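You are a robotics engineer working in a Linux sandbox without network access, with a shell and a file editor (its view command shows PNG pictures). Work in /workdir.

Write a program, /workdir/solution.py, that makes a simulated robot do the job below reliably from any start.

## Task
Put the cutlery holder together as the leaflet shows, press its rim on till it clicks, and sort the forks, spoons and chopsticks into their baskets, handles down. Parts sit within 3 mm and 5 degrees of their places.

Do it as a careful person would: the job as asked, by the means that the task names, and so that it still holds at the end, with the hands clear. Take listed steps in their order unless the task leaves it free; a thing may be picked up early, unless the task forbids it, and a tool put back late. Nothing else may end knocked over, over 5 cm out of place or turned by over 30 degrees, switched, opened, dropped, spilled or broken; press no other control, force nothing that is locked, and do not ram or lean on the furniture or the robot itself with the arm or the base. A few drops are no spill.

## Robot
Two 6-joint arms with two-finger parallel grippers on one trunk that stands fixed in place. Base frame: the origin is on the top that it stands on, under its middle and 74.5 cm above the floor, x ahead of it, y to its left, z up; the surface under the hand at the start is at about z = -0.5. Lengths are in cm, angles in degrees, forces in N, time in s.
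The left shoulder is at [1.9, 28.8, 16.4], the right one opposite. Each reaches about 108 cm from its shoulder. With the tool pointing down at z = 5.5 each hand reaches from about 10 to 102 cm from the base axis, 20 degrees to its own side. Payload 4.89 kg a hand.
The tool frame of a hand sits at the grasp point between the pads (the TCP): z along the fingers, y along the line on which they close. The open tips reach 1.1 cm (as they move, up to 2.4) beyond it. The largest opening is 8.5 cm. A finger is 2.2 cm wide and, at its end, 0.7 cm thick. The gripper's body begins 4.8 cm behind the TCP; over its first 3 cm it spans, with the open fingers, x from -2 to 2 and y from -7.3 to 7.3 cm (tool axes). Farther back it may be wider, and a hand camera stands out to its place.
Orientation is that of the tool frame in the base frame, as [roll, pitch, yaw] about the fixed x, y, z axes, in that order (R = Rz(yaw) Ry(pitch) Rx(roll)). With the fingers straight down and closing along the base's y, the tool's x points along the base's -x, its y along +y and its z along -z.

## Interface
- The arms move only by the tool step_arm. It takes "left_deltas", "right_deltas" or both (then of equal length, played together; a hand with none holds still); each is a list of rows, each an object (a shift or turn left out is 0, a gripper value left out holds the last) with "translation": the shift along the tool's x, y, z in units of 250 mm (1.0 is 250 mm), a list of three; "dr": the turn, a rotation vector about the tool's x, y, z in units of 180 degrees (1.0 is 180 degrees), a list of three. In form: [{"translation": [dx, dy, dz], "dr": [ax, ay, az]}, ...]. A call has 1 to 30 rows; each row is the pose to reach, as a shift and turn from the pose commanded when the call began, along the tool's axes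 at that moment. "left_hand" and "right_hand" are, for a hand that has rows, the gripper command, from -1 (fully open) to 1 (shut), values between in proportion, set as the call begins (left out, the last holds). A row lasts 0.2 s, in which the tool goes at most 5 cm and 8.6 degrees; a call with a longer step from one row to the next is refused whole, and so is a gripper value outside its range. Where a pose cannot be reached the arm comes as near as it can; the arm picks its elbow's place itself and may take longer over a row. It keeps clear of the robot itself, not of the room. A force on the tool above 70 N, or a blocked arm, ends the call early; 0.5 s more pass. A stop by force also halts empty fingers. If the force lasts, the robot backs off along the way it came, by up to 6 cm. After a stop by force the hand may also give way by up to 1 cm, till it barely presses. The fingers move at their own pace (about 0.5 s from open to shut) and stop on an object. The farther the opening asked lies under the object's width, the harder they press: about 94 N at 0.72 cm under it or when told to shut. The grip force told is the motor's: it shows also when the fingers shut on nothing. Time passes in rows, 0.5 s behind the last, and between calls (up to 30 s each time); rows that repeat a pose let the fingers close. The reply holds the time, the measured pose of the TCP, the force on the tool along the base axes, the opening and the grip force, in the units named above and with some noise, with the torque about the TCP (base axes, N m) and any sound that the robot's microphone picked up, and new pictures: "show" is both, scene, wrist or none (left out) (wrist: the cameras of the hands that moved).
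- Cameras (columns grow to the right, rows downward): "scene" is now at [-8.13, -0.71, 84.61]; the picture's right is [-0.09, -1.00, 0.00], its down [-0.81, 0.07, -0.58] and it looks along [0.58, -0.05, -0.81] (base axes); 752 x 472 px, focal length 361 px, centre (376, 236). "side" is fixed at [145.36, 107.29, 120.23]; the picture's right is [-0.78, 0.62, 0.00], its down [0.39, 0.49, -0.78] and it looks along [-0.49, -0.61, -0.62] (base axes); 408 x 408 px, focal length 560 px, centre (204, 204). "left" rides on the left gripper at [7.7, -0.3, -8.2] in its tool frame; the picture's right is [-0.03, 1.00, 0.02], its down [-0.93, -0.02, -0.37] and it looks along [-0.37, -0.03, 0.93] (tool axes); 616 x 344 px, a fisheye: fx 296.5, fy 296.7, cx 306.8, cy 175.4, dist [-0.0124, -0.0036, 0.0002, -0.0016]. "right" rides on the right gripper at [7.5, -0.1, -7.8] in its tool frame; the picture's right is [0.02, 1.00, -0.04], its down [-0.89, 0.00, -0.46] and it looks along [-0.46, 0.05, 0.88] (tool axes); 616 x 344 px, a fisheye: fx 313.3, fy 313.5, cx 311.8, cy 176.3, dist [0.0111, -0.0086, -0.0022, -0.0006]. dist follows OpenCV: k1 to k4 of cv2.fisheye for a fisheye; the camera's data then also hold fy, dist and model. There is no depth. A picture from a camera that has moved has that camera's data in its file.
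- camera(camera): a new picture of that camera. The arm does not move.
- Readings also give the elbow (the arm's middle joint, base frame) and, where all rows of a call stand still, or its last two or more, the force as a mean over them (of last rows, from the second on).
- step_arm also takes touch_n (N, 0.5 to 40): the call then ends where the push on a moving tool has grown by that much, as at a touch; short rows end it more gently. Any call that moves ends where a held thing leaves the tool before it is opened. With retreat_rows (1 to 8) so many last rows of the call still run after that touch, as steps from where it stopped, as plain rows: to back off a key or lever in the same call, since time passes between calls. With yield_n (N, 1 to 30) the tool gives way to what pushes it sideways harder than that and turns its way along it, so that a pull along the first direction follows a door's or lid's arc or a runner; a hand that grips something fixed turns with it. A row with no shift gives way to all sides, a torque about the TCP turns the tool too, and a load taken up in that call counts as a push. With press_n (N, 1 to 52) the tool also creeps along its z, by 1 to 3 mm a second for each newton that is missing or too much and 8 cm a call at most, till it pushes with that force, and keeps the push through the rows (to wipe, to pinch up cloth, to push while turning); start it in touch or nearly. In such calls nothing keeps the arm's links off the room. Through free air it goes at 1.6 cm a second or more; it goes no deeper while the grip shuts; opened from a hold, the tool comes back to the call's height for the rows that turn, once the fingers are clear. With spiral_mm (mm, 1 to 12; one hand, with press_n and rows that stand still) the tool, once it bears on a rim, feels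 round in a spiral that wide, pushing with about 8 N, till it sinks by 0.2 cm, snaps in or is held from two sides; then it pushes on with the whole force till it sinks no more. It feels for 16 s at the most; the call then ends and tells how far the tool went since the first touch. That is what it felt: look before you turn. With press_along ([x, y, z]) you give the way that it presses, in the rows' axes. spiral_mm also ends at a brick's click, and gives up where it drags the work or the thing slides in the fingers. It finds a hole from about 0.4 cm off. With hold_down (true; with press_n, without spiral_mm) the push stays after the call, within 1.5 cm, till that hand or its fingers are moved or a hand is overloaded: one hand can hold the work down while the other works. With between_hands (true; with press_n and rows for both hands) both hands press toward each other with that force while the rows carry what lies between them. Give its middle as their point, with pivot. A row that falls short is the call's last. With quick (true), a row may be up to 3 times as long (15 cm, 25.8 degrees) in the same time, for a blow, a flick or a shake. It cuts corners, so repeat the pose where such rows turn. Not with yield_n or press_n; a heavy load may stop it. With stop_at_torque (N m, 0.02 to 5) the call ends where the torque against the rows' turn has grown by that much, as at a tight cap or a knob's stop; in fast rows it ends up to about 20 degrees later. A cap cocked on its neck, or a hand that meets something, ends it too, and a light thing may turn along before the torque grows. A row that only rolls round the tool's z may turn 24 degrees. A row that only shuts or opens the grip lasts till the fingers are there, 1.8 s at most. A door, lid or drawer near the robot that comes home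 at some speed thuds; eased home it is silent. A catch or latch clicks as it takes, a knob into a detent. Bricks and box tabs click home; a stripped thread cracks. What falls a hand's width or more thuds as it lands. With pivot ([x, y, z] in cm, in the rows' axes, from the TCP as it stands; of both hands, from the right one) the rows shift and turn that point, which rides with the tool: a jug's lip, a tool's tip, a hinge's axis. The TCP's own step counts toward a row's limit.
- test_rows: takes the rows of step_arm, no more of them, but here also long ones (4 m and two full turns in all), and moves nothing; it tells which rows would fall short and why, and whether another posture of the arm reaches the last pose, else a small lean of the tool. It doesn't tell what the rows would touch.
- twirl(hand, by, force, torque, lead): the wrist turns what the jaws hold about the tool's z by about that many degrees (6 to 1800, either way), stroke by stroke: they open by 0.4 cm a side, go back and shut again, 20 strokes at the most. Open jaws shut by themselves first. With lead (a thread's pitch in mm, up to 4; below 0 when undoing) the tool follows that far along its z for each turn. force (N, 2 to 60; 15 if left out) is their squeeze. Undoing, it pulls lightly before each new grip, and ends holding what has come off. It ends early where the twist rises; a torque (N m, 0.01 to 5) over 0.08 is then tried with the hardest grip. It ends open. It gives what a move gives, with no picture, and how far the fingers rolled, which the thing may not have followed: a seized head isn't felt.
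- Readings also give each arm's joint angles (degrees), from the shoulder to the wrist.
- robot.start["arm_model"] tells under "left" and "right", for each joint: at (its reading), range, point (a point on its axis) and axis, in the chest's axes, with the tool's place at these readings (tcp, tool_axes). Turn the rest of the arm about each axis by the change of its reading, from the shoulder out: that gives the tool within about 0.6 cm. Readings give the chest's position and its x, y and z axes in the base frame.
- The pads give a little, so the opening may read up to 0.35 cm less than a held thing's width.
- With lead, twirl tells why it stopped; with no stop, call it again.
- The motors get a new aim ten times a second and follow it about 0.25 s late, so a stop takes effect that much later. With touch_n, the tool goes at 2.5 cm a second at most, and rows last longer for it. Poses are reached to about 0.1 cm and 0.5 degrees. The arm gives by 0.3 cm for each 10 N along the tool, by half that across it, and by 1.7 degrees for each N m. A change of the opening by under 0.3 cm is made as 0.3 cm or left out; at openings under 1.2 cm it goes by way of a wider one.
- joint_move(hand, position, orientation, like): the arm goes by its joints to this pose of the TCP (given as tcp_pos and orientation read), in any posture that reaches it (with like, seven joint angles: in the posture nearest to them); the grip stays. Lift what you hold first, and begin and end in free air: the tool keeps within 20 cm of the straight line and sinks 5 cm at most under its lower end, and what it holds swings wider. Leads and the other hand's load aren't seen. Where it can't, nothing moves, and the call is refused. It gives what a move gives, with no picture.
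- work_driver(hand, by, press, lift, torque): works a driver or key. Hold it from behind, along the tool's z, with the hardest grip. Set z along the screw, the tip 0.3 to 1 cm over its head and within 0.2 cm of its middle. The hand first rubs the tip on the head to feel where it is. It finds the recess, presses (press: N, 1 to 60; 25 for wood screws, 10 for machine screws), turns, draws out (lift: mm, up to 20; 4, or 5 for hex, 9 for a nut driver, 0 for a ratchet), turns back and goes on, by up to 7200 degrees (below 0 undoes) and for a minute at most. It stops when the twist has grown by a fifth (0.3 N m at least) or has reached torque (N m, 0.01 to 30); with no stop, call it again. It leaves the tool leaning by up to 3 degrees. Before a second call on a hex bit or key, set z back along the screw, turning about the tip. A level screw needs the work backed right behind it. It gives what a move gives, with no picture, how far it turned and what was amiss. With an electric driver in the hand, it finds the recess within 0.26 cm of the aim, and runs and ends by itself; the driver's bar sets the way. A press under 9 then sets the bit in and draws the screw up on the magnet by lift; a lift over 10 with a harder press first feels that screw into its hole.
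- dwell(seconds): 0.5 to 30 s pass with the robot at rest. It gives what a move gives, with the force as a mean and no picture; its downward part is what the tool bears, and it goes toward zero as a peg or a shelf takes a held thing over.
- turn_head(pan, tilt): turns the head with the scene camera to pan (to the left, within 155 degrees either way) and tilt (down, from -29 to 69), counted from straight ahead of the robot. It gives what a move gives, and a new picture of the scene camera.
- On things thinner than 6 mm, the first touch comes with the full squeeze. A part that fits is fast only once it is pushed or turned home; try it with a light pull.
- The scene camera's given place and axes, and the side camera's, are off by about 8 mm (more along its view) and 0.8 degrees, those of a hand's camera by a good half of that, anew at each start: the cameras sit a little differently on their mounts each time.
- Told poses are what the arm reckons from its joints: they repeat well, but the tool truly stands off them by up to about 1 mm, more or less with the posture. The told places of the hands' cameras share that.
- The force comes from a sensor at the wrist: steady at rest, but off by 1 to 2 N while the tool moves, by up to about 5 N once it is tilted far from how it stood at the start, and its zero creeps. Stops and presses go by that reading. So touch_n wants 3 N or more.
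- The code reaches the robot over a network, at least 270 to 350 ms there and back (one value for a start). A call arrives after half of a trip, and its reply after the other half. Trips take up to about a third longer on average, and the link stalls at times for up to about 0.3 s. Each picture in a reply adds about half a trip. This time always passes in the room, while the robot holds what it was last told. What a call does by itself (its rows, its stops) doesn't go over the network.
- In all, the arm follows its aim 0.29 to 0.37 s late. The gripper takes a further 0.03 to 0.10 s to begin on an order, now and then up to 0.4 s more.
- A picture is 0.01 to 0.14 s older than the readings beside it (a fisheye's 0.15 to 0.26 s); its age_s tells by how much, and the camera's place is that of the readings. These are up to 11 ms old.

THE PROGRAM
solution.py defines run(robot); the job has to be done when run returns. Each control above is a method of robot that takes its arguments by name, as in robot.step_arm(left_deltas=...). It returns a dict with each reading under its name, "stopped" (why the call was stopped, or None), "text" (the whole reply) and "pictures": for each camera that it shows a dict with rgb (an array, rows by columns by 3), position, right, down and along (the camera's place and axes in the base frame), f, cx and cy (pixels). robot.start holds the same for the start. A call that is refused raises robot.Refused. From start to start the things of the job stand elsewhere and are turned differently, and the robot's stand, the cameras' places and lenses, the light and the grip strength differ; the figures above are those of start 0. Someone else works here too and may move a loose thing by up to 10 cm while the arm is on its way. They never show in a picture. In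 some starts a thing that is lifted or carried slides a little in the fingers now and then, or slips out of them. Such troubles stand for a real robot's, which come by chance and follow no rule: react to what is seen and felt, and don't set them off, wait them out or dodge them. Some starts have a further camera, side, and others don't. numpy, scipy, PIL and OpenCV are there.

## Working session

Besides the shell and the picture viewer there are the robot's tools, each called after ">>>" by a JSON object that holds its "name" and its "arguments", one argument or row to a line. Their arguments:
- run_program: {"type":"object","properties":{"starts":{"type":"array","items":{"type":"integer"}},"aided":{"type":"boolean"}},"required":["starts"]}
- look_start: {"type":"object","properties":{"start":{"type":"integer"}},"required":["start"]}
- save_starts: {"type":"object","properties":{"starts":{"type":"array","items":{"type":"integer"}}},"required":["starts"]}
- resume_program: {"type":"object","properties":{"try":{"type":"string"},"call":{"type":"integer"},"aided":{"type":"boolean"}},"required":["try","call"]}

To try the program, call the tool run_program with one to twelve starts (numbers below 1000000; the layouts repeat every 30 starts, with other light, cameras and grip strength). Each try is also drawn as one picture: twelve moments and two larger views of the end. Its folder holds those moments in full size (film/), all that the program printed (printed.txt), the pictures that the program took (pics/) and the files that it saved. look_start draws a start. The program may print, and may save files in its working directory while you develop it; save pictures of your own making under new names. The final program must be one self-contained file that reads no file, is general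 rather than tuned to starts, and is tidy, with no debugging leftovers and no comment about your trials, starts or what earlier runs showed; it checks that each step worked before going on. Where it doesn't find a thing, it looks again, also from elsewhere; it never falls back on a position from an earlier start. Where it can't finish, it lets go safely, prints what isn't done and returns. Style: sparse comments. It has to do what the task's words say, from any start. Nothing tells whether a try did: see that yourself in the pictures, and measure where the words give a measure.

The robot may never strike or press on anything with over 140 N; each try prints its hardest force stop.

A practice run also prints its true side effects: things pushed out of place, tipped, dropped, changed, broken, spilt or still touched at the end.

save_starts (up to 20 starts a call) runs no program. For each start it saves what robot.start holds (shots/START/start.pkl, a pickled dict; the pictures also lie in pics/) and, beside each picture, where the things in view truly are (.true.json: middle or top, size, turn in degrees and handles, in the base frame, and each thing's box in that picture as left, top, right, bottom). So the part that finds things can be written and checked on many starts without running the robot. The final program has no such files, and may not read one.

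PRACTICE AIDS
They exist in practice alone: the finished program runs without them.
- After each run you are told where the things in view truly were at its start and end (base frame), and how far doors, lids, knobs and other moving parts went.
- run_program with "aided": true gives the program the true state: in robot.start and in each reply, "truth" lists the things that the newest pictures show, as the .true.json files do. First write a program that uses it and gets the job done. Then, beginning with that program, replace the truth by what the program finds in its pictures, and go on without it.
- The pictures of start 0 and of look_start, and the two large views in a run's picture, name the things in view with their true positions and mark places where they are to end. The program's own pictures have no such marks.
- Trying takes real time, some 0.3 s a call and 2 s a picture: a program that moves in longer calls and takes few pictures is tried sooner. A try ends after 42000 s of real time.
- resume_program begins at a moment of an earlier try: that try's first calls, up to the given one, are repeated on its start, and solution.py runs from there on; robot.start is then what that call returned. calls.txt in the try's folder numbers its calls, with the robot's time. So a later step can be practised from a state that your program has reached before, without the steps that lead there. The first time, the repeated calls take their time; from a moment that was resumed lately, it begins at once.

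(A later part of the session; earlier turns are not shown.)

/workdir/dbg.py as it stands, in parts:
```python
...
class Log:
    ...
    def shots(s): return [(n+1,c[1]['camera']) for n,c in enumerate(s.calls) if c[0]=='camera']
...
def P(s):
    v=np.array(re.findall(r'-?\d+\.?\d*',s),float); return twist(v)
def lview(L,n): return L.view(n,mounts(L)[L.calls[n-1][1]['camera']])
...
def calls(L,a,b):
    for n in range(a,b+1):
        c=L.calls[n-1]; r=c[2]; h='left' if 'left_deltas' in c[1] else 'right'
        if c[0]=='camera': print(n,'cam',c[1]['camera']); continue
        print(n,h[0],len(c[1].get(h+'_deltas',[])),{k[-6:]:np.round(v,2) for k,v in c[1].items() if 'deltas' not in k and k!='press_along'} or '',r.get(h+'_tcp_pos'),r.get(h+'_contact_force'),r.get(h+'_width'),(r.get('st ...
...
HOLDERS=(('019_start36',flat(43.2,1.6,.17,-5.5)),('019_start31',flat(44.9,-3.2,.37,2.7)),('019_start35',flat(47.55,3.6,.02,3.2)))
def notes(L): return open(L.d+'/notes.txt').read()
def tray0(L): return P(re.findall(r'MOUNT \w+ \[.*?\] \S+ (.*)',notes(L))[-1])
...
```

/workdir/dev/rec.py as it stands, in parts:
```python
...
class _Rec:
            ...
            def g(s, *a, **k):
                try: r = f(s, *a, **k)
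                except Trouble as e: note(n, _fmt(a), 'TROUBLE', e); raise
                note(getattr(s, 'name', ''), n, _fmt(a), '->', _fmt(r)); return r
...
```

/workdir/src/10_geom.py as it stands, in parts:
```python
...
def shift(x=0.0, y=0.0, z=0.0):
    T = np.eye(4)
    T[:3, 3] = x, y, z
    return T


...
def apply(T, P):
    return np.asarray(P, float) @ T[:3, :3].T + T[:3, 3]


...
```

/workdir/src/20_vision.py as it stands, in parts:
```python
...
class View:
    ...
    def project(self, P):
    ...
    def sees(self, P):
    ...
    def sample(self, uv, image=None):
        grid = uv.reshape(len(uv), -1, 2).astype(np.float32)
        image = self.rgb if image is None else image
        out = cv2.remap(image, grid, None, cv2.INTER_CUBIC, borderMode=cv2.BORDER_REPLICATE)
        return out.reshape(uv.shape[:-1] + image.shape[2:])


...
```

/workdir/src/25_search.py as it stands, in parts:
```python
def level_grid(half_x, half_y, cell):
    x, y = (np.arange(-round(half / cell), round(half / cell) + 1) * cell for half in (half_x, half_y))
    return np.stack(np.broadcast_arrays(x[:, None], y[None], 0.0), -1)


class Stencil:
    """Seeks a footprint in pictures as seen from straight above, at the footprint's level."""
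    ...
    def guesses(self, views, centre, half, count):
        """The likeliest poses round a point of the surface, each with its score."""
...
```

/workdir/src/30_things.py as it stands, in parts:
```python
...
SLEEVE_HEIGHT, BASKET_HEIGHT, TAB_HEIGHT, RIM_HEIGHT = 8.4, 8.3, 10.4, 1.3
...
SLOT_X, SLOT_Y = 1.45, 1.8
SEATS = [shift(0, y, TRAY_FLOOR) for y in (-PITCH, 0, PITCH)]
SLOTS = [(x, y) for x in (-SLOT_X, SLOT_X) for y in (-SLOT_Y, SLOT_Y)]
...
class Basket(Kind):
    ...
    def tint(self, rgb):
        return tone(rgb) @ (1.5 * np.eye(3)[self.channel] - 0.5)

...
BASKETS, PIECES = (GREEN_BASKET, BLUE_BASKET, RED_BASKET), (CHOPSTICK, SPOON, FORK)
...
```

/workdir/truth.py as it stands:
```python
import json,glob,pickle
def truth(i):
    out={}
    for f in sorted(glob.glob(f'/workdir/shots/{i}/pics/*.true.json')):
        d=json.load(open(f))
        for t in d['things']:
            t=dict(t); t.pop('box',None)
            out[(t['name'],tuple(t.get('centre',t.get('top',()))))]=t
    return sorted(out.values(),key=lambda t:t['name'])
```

View /workdir/v/a.png

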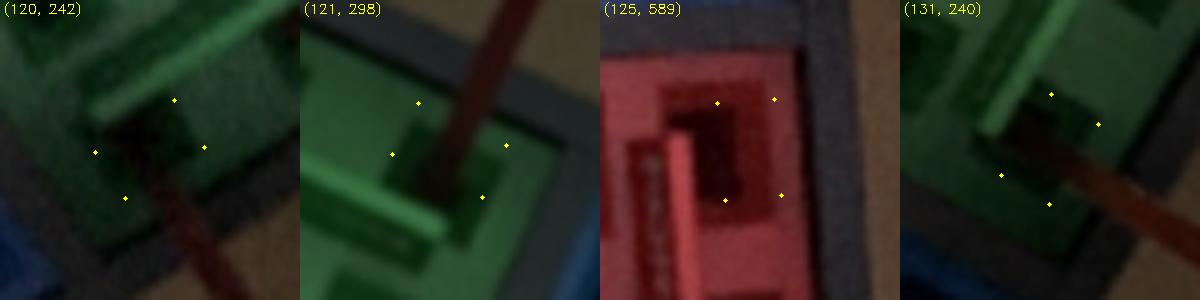

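```bash
cd /workdir && cat > t.py <<'E'
from dbg import *
R={}
for d in sorted(glob.glob('runs/019_*')+glob.glob('runs/020_*')):
    L=Log(d); txt=notes(L)
    S=re.findall(r'#(\d+) stands (\w+) (\[.*?\]\[.*?\]) \[(.*?)\]',txt)
    if d[-3:]=='120': S[1]=('242',*S[1][1:])
    for i,(n,name,p,sl) in enumerate(S):
        v=lview(L,int(n)); T=dict(HOLDERS).get(d[5:],P(p)); im=cv2.GaussianBlur(v.rgb,(0,0),.8)
        for j in range(i,min(i+3,12)):
            b=BASKETS[j//4]; seat=T@SEATS[j//4]@shift(z=BASKET_HEIGHT)
            f=lambda p:v.sample(v.project(apply(seat,p)),im).reshape(-1,3).T[[b.channel,int(b.channel==0)]]
            if not v.sees(apply(seat,[(*SLOTS[j%4],0)]))[0]: continue
            own,oth=f(level_grid(2.5,3,.5)); ratio=np.percentile(oth/(own+1),50); br=np.percentile(own,75)
            for z in (.7,1.0,1.4):
                o,t=f(level_grid(.4,.7,.1)+(*SLOTS[j%4],z))
                for k,m in (('a',(t-ratio*o)/(o+.3*br)),('b',(t-ratio*o)/(o+.1*br+3))):
                    R.setdefault((k,z,b.name[:2],j==i),[]).append(np.percentile(m,92))
for k,v in sorted(R.items()):
    v=np.sort(v); print(*k,len(v),v[:4] if k[-1] else v[::-1][:4],end='\n' if k[-1] else '  ')
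E
cat > t1.py <<'E'
from dbg import *
import builtins; builtins.note=lambda *a:None
def surveys(L):
    txt=notes(L); n=int(re.search(r'#(\d+) STOCK',txt)[1]); sh=[k for k,h in L.shots() if k<=n]
    last=L.calls[sh[-1]-1][1]['camera']; a=[k for k in sh if L.calls[k-1][1]['camera'] not in (last,'scene')]
    return [lview(L,k) for k in a[-3:]+sh[-3:]]
def mk(b,w):
    fun=(0.88,0.88) if b.channel==1 else (0.97,1.24)
    top=lambda x,y:(abs(x)<3)&(abs(y)<3.6)&((abs(abs(x)-SLOT_X)>fun[0])|(abs(abs(y)-SLOT_Y)>fun[1]))
    def col(rgb):
        o=np.delete(rgb,b.channel,-1); return ((rgb[...,b.channel]-w[0]*o.max(-1)-w[1]*o.min(-1))/(cv2.dilate(rgb[...,b.channel],np.ones((9,9)))+10)).clip(0,w[2])*3
    return Stencil(top,8.0,col,range(-90,90,10))
W=((.7,.45,9),(.5,.5,9),(.5,.5,.3),(.4,.5,.35))
S={(b,w):mk(b,w) for b in BASKETS for w in W}; R={k:[] for k in S}; C={b:[] for b in BASKETS}
for d in sorted(glob.glob('runs/01[789]_*')+glob.glob('runs/020_*')):
    L=Log(d)
    if 'STOCK' not in notes(L): continue
    V=surveys(L); H=tray0(L)
    for b in BASKETS:
        m=re.search(b.name[:2]+r'\((-?\d+),(-?\d+),',notes(L))
        if not m: continue
        p=np.array(m.groups(),float)
        for w in W:
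            G=S[b,w].guesses(V,H[:3,3],(32,62),12); ok=[k for k,g in enumerate(G) if np.linalg.norm(g[0][:2,3]-p)<2.6]
            R[b,w].append((ok[0],G[ok[0]][1]) if ok else (99,0))
        for v in V:
            P_=apply(G[ok[0]][0] if ok else shift(*p),level_grid(2.5,3,.5)+(0,0,8.3))
            if v.sees(P_).all(): C[b].append([np.percentile(k.tint(v.sample(v.project(P_))),60) for k in BASKETS])
for (b,w),v in R.items(): v=np.array(v); print(b.name,w,np.sort(v[:,0])[::-1][:4],np.sort(v[:,1])[:4])
for i,b in enumerate(BASKETS): c=np.array(C[b]); print(b.name,len(c),np.sort(c[:,i])[:8],np.sort(c[:,i]-np.delete(c,i,1).max(1))[:8])
E
export OMP_NUM_THREADS=1; timeout 550 python t.py > v/o0 2>&1 & timeout 550 python t1.py > v/o1 2>&1; wait; cat v/o0 v/o1
```

```text
a 0.7 bl False 112 [0.04 0.04 0.04 0.03]  a 0.7 bl True 56 [0.16 0.29 0.3  0.3 ]
a 0.7 gr False 70 [-0.   -0.03 -0.05 -0.06]  a 0.7 gr True 56 [0.14 0.27 0.28 0.29]
a 0.7 re False 107 [ 0.06  0.05 -0.02 -0.03]  a 0.7 re True 51 [0.14 0.16 0.2  0.21]
a 1.0 bl False 112 [0.12 0.09 0.08 0.08]  a 1.0 bl True 56 [0.17 0.29 0.31 0.31]
a 1.0 gr False 70 [ 0.02  0.01 -0.   -0.  ]  a 1.0 gr True 56 [0.15 0.31 0.32 0.32]
a 1.0 re False 107 [0.1  0.06 0.04 0.04]  a 1.0 re True 51 [0.16 0.16 0.2  0.21]
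a 1.4 bl False 112 [0.14 0.11 0.11 0.11]  a 1.4 bl True 56 [-0.03  0.19  0.3   0.34]
a 1.4 gr False 70 [0.05 0.03 0.03 0.03]  a 1.4 gr True 56 [0.2  0.35 0.36 0.37]
a 1.4 re False 107 [0.11 0.1  0.07 0.07]  a 1.4 re True 51 [0.18 0.19 0.21 0.22]
b 0.7 bl False 112 [0.05 0.05 0.05 0.04]  b 0.7 bl True 56 [0.2  0.37 0.38 0.38]
b 0.7 gr False 70 [-0.   -0.04 -0.06 -0.07]  b 0.7 gr True 56 [0.25 0.37 0.38 0.44]
b 0.7 re False 107 [ 0.07  0.06 -0.03 -0.03]  b 0.7 re True 51 [0.19 0.2  0.26 0.26]
b 1.0 bl False 112 [0.13 0.11 0.09 0.09]  b 1.0 bl True 56 [0.21 0.38 0.38 0.39]
b 1.0 gr False 70 [ 0.02  0.01 -0.   -0.  ]  b 1.0 gr True 56 [0.27 0.42 0.45 0.48]
b 1.0 re False 107 [0.11 0.07 0.05 0.04]  b 1.0 re True 51 [0.2  0.21 0.26 0.26]
b 1.4 bl False 112 [0.16 0.13 0.12 0.12]  b 1.4 bl True 56 [-0.04  0.23  0.38  0.42]
b 1.4 gr False 70 [0.05 0.04 0.03 0.03]  b 1.4 gr True 56 [0.33 0.47 0.53 0.54]
b 1.4 re False 107 [0.13 0.11 0.08 0.08]  b 1.4 re True 51 [0.22 0.24 0.27 0.28]
green basket (0.7, 0.45, 9) [1. 0. 0. 0.] [0.06 0.09 0.11 0.13]
green basket (0.5, 0.5, 9) [0. 0. 0. 0.] [0.18 0.24 0.24 0.25]
green basket (0.5, 0.5, 0.3) [0. 0. 0. 0.] [0.16 0.16 0.17 0.18]
green basket (0.4, 0.5, 0.35) [1. 0. 0. 0.] [0.15 0.17 0.2  0.23]
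blue basket (0.7, 0.45, 9) [0. 0. 0. 0.] [0.2  0.22 0.22 0.22]
blue basket (0.5, 0.5, 9) [0. 0. 0. 0.] [0.3  0.34 0.36 0.36]
blue basket (0.5, 0.5, 0.3) [0. 0. 0. 0.] [0.17 0.18 0.18 0.19]
blue basket (0.4, 0.5, 0.35) [0. 0. 0. 0.] [0.19 0.2  0.2  0.2 ]
red basket (0.7, 0.45, 9) [2. 0. 0. 0.] [0.15 0.26 0.28 0.29]
red basket (0.5, 0.5, 9) [0. 0. 0. 0.] [0.26 0.32 0.32 0.34]
red basket (0.5, 0.5, 0.3) [99.  3.  1.  0.] [0.   0.14 0.14 0.14]
red basket (0.4, 0.5, 0.35) [6. 0. 0. 0.] [0.13 0.17 0.17 0.17]
green basket 44 [0.26 0.31 0.32 0.32 0.32 0.34 0.34 0.35] [0.24 0.31 0.31 0.32 0.33 0.33 0.36 0.37]
blue basket 48 [0.55 0.57 0.59 0.6  0.61 0.63 0.63 0.65] [0.55 0.56 0.58 0.6  0.63 0.64 0.65 0.67]
red basket 33 [0.64 0.75 0.78 0.83 0.84 0.85 0.87 0.88] [0.83 0.95 1.02 1.06 1.07 1.1  1.12 1.16]
```

```bash
cd /workdir && wc -l src/*.py && cat src/10_geom.py src/20_vision.py
```

```text
  115 src/10_geom.py
  298 src/20_vision.py
   48 src/25_search.py
  252 src/30_things.py
  313 src/40_arm.py
  218 src/50_cell.py
   52 src/55_grasps.py
  447 src/60_job.py
 1743 total
"""Assembles the cutlery holder as its leaflet shows and sorts the cutlery into it.

Lengths are in cm, angles in degrees, forces in N. Poses are 4x4 matrices.
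"""
import copy
from functools import partial

import cv2
import numpy as np
from scipy.optimize import least_squares
from scipy.spatial.distance import cdist
from scipy.spatial.transform import Rotation


# ---------------------------------------------------------------- geometry

def shift(x=0.0, y=0.0, z=0.0):
    T = np.eye(4)
    T[:3, 3] = x, y, z
    return T


def turn(x=0.0, y=0.0, z=0.0):
    T = np.eye(4)
    T[:3, :3] = cv2.Rodrigues(np.radians([x, y, z], dtype=float))[0]
    return T


def twist(v):
    T = turn(*v[3:])
    T[:3, 3] = v[:3]
    return T


def flat(x, y, z, yaw):
    return twist([x, y, z, 0, 0, yaw])


def inv(T):
    U = np.eye(4)
    U[:3, :3] = T[:3, :3].T
    U[:3, 3] = -T[:3, 3] @ T[:3, :3]
    return U


def apply(T, P):
    return np.asarray(P, float) @ T[:3, :3].T + T[:3, 3]


def unit(v):
    v = np.asarray(v, float)
    return v / (np.linalg.norm(v, axis=-1, keepdims=True) + 1e-12)


def rotvec(T):
    return Rotation.from_matrix(T[:3, :3]).as_rotvec(degrees=True)


def yaw_of(T):
    return np.degrees(np.arctan2(T[1, 0], T[0, 0]))


def tilt_of(T):
    return np.degrees(np.arccos(np.clip(T[2, 2], -1, 1)))


def gap(A, B):
    """Distance and angle between two poses."""
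    D = inv(A) @ B
    return np.linalg.norm(D[:3, 3]), np.linalg.norm(rotvec(D))


def blend(A, B, share):
    D = inv(A) @ B
    return A @ twist(share * np.r_[D[:3, 3], rotvec(D)])


def line(A, B):
    distance, angle = gap(A, B)
    return np.array([blend(A, B, share) for share in np.linspace(0, 1, int(max(distance, angle / 3)) + 2)])


class Box:
    def __init__(self, low, high, pose=np.eye(4)):
        self.low, self.high, self.pose = np.array(low, float), np.array(high, float), pose

    def at(self, T):
        return Box(self.low, self.high, T @ self.pose)

    def grid(self, spacing=4.5):
        cuts = [np.linspace(a, b, int((b - a) / spacing) + 2) for a, b in zip(self.low, self.high)]
        return apply(self.pose, np.stack(np.meshgrid(*cuts), -1).reshape(-1, 3))


class Boxes:
    """Many boxes, tested against many points at once."""

    def __init__(self, boxes):
        self.boxes = boxes
        self.back = np.array([shift(*-(box.low + box.high) / 2) @ inv(box.pose) for box in boxes]).reshape(-1, 4, 4)
        self.half = np.array([(box.high - box.low) / 2 for box in boxes]).reshape(-1, 3, 1)

    def local(self, P):
        return self.back[:, :3, :3] @ P.reshape(-1, 3).T + self.back[:, :3, 3:]

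    def distances(self, P):
        d = abs(self.local(P)) - self.half
        return (np.linalg.norm(np.maximum(d, 0), axis=1) + np.minimum(d.max(1), 0)).reshape(-1, *P.shape[:-1])

    def hide(self, eye, P):
        eye = self.local(eye)
        d = self.local(P) - eye + 1e-9
        middle, spread = -eye / d, self.half / abs(d)
        enter, leave = (middle - spread).max(1), (middle + spread).min(1)
        return ((enter < leave) & (leave > 0) & (enter < 0.99)).any(0).reshape(P.shape[:-1])


# ---------------------------------------------------------------- pictures

class View:
    """A picture with its camera; `mount` corrects the camera's told pose."""

    def __init__(self, picture, mount=np.eye(4), blinds=()):
        self.rgb = np.asarray(picture["rgb"], np.float32)
        axes = np.array([picture["right"], picture["down"], picture["along"]], float).T
        self.told = shift(*picture["position"])
        self.told[:3, :3] = Rotation.from_matrix(axes).as_matrix()
        self.pose = self.told @ mount
        self.focal = np.array([picture["f"], picture.get("fy", picture["f"])])
        self.centre = np.array([picture["cx"], picture["cy"]])
        self.dist = picture["dist"] if picture.get("model") == "fisheye" else None
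        self.blinds = Boxes(blinds)

    @property
    def eye(self):
        return self.pose[:3, 3]

    def behind(self, boxes):
        view = copy.copy(self)
        view.blinds = Boxes([*self.blinds.boxes, *boxes])
        return view

    def project(self, P):
        q = (P - self.eye) @ self.pose[:3, :3]
        if self.dist is None:
            scale = 1 / np.maximum(q[..., 2], 1e-3)
        else:
            r = np.hypot(q[..., 0], q[..., 1]) + 1e-9
            t = np.minimum(np.arctan2(r, q[..., 2]), 1.4)
            scale = t * np.polyval([*self.dist[::-1], 1], t * t) / r
        return q[..., :2] * scale[..., None] * self.focal + self.centre

    def sees(self, P):
        uv = self.project(P)
        size = np.array(self.rgb.shape[1::-1])
        ok = ((uv > 3) & (uv < size - 4)).all(-1)
        if self.dist is not None:
            ok &= np.linalg.norm((uv - self.centre) / self.focal, axis=-1) < 0.98
        ok[ok] = ~self.blinds.hide(self.eye, P[ok])
        return ok

    def sample(self, uv, image=None):
        grid = uv.reshape(len(uv), -1, 2).astype(np.float32)
        image = self.rgb if image is None else image
        out = cv2.remap(image, grid, None, cv2.INTER_CUBIC, borderMode=cv2.BORDER_REPLICATE)
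        return out.reshape(uv.shape[:-1] + image.shape[2:])


# An edge model is an array of short pieces: two ends, then the normals of the two faces that meet there.

def edge(a, b, n1, n2, step=1.2):
    a, b = np.array(a, float), np.array(b, float)
    cuts = np.linspace(a, b, max(1, round(np.linalg.norm(b - a) / step)) + 1)
    return [[p, q, n1, n2] for p, q in zip(cuts, cuts[1:])]


def frame_edges(hx, hy, z, up=1, out=1, at=(0, 0), trim=0.15, step=1.2):
    """A level rectangle; out is -1 round a hole."""
    x, y = at
    pieces = []
    for s in (-1, 1):
        pieces += edge((x + s * hx, y - hy + trim, z), (x + s * hx, y + hy - trim, z), (0, 0, up), (s * out, 0, 0), step)
        pieces += edge((x - hx + trim, y + s * hy, z), (x + hx - trim, y + s * hy, z), (0, 0, up), (0, s * out, 0), step)
    return pieces


def post_edges(hx, hy, low, high, step=1.5):
    return [piece for sx in (-1, 1) for sy in (-1, 1)
            for piece in edge((sx * hx, sy * hy, low), (sx * hx, sy * hy, high), (sx, 0, 0), (0, sy, 0), step)]


# Each cue rates colour profiles (pieces, steps of half a pixel from inside to outside, rgb).

def slope(profiles):
    padded = np.pad(profiles, [(0, 0), (2, 2)] + [(0, 0)] * (profiles.ndim - 2), "edge")
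    return padded[:, 4:] + padded[:, 3:-1] - padded[:, 1:-3] - padded[:, :-4]


def tone(rgb):
    return np.log(rgb.clip(0) + 12)


def redness(rgb):
    return tone(rgb) @ [1.7, -1.7, 0.5]


def paleness(rgb):
    return tone(rgb) @ [0.3, 0.45, 0.25]


def steeliness(rgb):
    return tone(rgb) @ [-0.3, 0.5, 0.8]


def black_on_wood(profiles):
    return slope(profiles @ [1.0, 0.0, -0.85])


def any_step(profiles):
    return 35 * np.linalg.norm(slope(tone(profiles)), axis=-1)


def pale_on_dark(profiles):
    return -slope(profiles @ [0.3, 0.45, 0.25]) * 40 / (profiles.mean((1, 2)) + 10)[:, None]


def red_on_plain(profiles):
    return -30 * slope(redness(profiles))


def bright_line(profiles):
    f = np.pad(profiles @ [-0.3, 0.5, 0.8], [(0, 0), (7, 7)], "edge")
    middle = (f[:, 5:-9] + f[:, 7:-7] + f[:, 9:-5]) / 3
    return middle - 0.75 * np.maximum(f[:, :-14], f[:, 14:]) - 0.25 * np.minimum(f[:, :-14], f[:, 14:])


class Shape:
    """What a thing looks like (edges, cue) and the room it takes (boxes)."""

    def __init__(self, edges, cue, boxes, outline=False, hiding=()):
        self.edges, self.cue, self.boxes = np.array(edges, float), cue, boxes
        self.outline, self.hiding = outline, Boxes(hiding)

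    def on_any_ground(self):
        shape = copy.copy(self)
        shape.cue = self.cue if self.cue is bright_line else any_step
        return shape

    def points(self, spacing=4.5):
        return np.vstack([box.grid(spacing) for box in self.boxes])

    def stretch(self, points):
        return np.digitize(points[:, 1] / abs(self.edges[:, :2, 1]).max(), [-0.4, 0.4])

    def visible(self, view, T):
        """Ends of the pieces in sight, and for each a direction away from the thing."""
        a, b, n1, n2 = self.edges.transpose(1, 0, 2)
        eye = apply(inv(T), view.eye)
        sight = unit(eye - (a + b) / 2)
        f1, f2 = (sight * n1).sum(-1), (sight * n2).sum(-1)
        ok = f1 * f2 < 0 if self.outline else np.maximum(f1, f2) > 0.12
        ok &= ~self.hiding.hide(eye, self.edges[:, :2]).any(1)
        return a[ok], b[ok], (n1 + n2)[ok]

    def match(self, view, T, reach):
        """Seeks each piece within `reach` pixels: model points, normals, pixels, strengths."""
        a, b, away = self.visible(view, T)
        ok = view.sees(apply(T, [a, b])).all(0)
        if not ok.any():
            return np.zeros((0, 3)), np.zeros((0, 2)), np.zeros((0, 2)), np.zeros(0)
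        a, b, away = a[ok], b[ok], away[ok]
        points = a[:, None] + (b - a)[:, None] * np.linspace(0.07, 0.93, 7)[:, None]
        uv = view.project(apply(T, points))
        normal = unit((uv[:, -1] - uv[:, 0])[:, ::-1] * [1, -1])
        outside = view.project(apply(T, points[:, 3] + 0.05 * away)) - uv[:, 3]
        normal *= np.where((normal * outside).sum(-1) < 0, -1, 1)[:, None]
        steps = np.arange(-reach - 4, reach + 4.1, 0.5)
        profiles = view.sample(uv[:, :, None] + normal[:, None, None] * steps[:, None]).mean(1)
        score = self.cue(profiles)
        peak = np.zeros(score.shape, bool)
        peak[:, 8:-8] = (score[:, 8:-8] >= score[:, 7:-9]) & (score[:, 8:-8] > score[:, 9:-7])
        best = (peak * score * np.exp(-(steps / reach) ** 2)).argmax(1).clip(1, len(steps) - 2)
        rows = np.arange(len(best))
        left, top, right = (score[rows, best + k] for k in (-1, 0, 1))
        offset = steps[best] + (0.25 * (left - right) / np.minimum(left - 2 * top + right, -1e-6)).clip(-0.3, 0.3)
        return points[:, 3], normal, uv[:, 3] + normal * offset[:, None], (top * peak[rows, best]).clip(0)


class Rod(Shape):
    """A slim thing along x. Each section is x, half width, height of the sides, depth of the keel."""

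    def __init__(self, sections, thickness, cue, step=0.8):
        self.sections = sections = np.array(sections, float)
        x = np.concatenate([np.linspace(p, q, max(1, round((q - p) / step)), endpoint=False)
                            for p, q in zip(sections[:, 0], sections[1:, 0])] + [sections[-1:, 0]])
        w, z, keel = (np.interp(x, sections[:, 0], sections[:, k]) for k in (1, 2, 3))
        self.thickness, self.square = thickness, thickness is None
        h = w if self.square else thickness / 2
        self.spine, self.half = np.stack([x, 0 * x, z], -1), w
        self.rings = np.stack([np.stack([x, sy * w, z + sz * h], -1) for sy in (-1, 1) for sz in (-1, 1)]
                              + [np.stack([x, sy * 0.35 * w, z - keel], -1) for sy in (-1, 1)], 1)
        parts = [self.rings[max(i[0] - 1, 0):i[-1] + 1] for i in np.array_split(np.arange(len(x)), 3)]
        boxes = [Box(part.min((0, 1)), part.max((0, 1))) for part in parts]
        super().__init__([], cue, boxes)

    def turned_over(self):
        return Rod(self.sections * [1, 1, -1, -1] + [0, 0, 1.3, 0], self.thickness, self.cue)

    def stretch(self, points):
        return np.digitize(points[:, 0], np.linspace(self.spine[0, 0] + 0.1, self.spine[-1, 0] - 0.1, 5))

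    def point(self, x):
        return np.array([x, 0.0, np.interp(x, self.spine[:, 0], self.spine[:, 2])])

    def upright(self):
        """Its pose when it stands on the handle's end, with its upper face toward +x."""
        end = self.spine[0]
        run, _, rise = self.point(0) - end
        return turn(z=180) @ turn(y=np.degrees(np.arctan2(rise, run)) - 90) @ shift(*-end)

    def width(self, x):
        return 2 * np.interp(x, self.spine[:, 0], self.half)

    def visible(self, view, T):
        sight = apply(inv(T), view.eye) - self.spine[1:]
        across = unit(np.cross(np.diff(self.spine, axis=0), sight))
        extent = ((self.rings[1:] + self.rings[:-1]) * across[:, None]).sum(-1)
        i = np.arange(len(across))
        hi, lo = extent.argmax(1), extent.argmin(1)
        last = [0, 0, -1, -1]
        ends, half = self.spine[last], self.half[last, None]
        sides = across[last] * half * [[0.9], [-0.9], [0.9], [-0.9]]
        if self.square:
            ends[:, 1:] -= unit(sight[0, 1:]) * half * np.sign(sight[last, :1] * ends[:, :1])
        return (np.concatenate([self.rings[i, hi], self.rings[i, lo], ends]),
                np.concatenate([self.rings[i + 1, hi], self.rings[i + 1, lo], ends + sides]),
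                np.concatenate([across, -across, np.outer([-1, -1, 1, 1], [1, 0, 0])]))


class Assembly(Shape):
    """Shapes at fixed poses, fitted as one."""

    def __init__(self, members):
        self.members = members
        super().__init__(members[0][0].edges, any_step, [])

    def visible(self, view, T):
        parts = [(shape.visible(view, T @ pose), pose) for shape, pose in self.members]
        return np.concatenate([[apply(pose, a), apply(pose, b), away @ pose[:3, :3].T] for (a, b, away), pose in parts], 1)


def misses(view, T, found):
    points, normal, uv, _ = found
    return ((view.project(apply(T, points)) - uv) * normal).sum(-1)


def weights(found):
    strength = found[3]
    return np.sqrt((strength / (np.median(strength) + 3)).clip(0, 1)) if len(strength) else strength


def agreement(shape, views, T):
    """How well the pictures show the edges in sight just there, overall and in the shape's worst stretch."""
    hits, places = [np.zeros(0)], [np.zeros(0)]
    for view in views:
        found = shape.match(view, T, 4)
        leeway = (0.08 * view.focal[0] / np.linalg.norm(apply(T, found[0]) - view.eye, axis=1)).clip(1.3, 3)
        hits.append(np.exp(-(misses(view, T, found) / leeway) ** 2) * (found[3] / 12).clip(0, 1))
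        places.append(shape.stretch(found[0]))
    hits, places = np.concatenate(hits), np.concatenate(places)
    if len(hits) < 8:
        return 0.0
    return 0.6 * hits.mean() + 0.4 * min(np.r_[hits[places == k], 0.5].mean() for k in np.unique(places))


LEVEL = (5, 5, 0, 0, 0, 20)
FREE = (5, 5, 5, 20, 20, 20)


def refine(shape, views, T, slack=LEVEL, reaches=(10, 6, 3, 2)):
    """Fits the pose to the edges; `slack` is how far each of its six freedoms may stray."""
    slack, x, start = np.array(slack, float), np.zeros(6), T
    for reach in reaches:
        rows = [np.zeros((0, 8))]
        for view in views:
            points, normal, uv, _ = found = shape.match(view, T, reach)
            miss = ((view.project(apply(T, points + 0.01 * np.eye(4)[:, None, :3])) - uv) * normal).sum(-1)
            pull = (miss[:3] - miss[3]).T / 0.01
            rows.append(np.c_[pull, np.radians(np.cross(points, pull)), miss[3], weights(found) ** 2])
        rows = np.vstack(rows)
        J, miss, trust, step = rows[:, :6] * slack, rows[:, 6], rows[:, 7], np.zeros(6)
        for _ in range(8):
            w = trust / (1 + ((miss + J @ step) / (0.3 * reach)) ** 2)
            step = -np.linalg.solve(J.T @ (J * w[:, None]) + np.eye(6), J.T @ (w * miss) + x)
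        x += step
        T = start @ twist(x * slack)
    return T, agreement(shape, views, T)


def displacement(shape, A, B):
    return np.linalg.norm(apply(A, shape.points()) - apply(B, shape.points()), axis=1).max()


def nearest_views(views, shape, T, count=3):
    points = apply(T, shape.points())
    worth = np.array([view.sees(points).mean() / np.linalg.norm(view.eye - T[:3, 3]) for view in views])
    return [views[i] for i in np.argsort(-worth)[:count] if worth[i] >= 0.35 * worth.max()]


def best_fit(fits, head_start=0.0):
    """The pose and score of the best fit; the first one may be given a head start."""
    first, *others = list(fits) or [(None, 0.0)]
    return max([first, *others], key=lambda fit: fit[1] + head_start * (fit is first))
```

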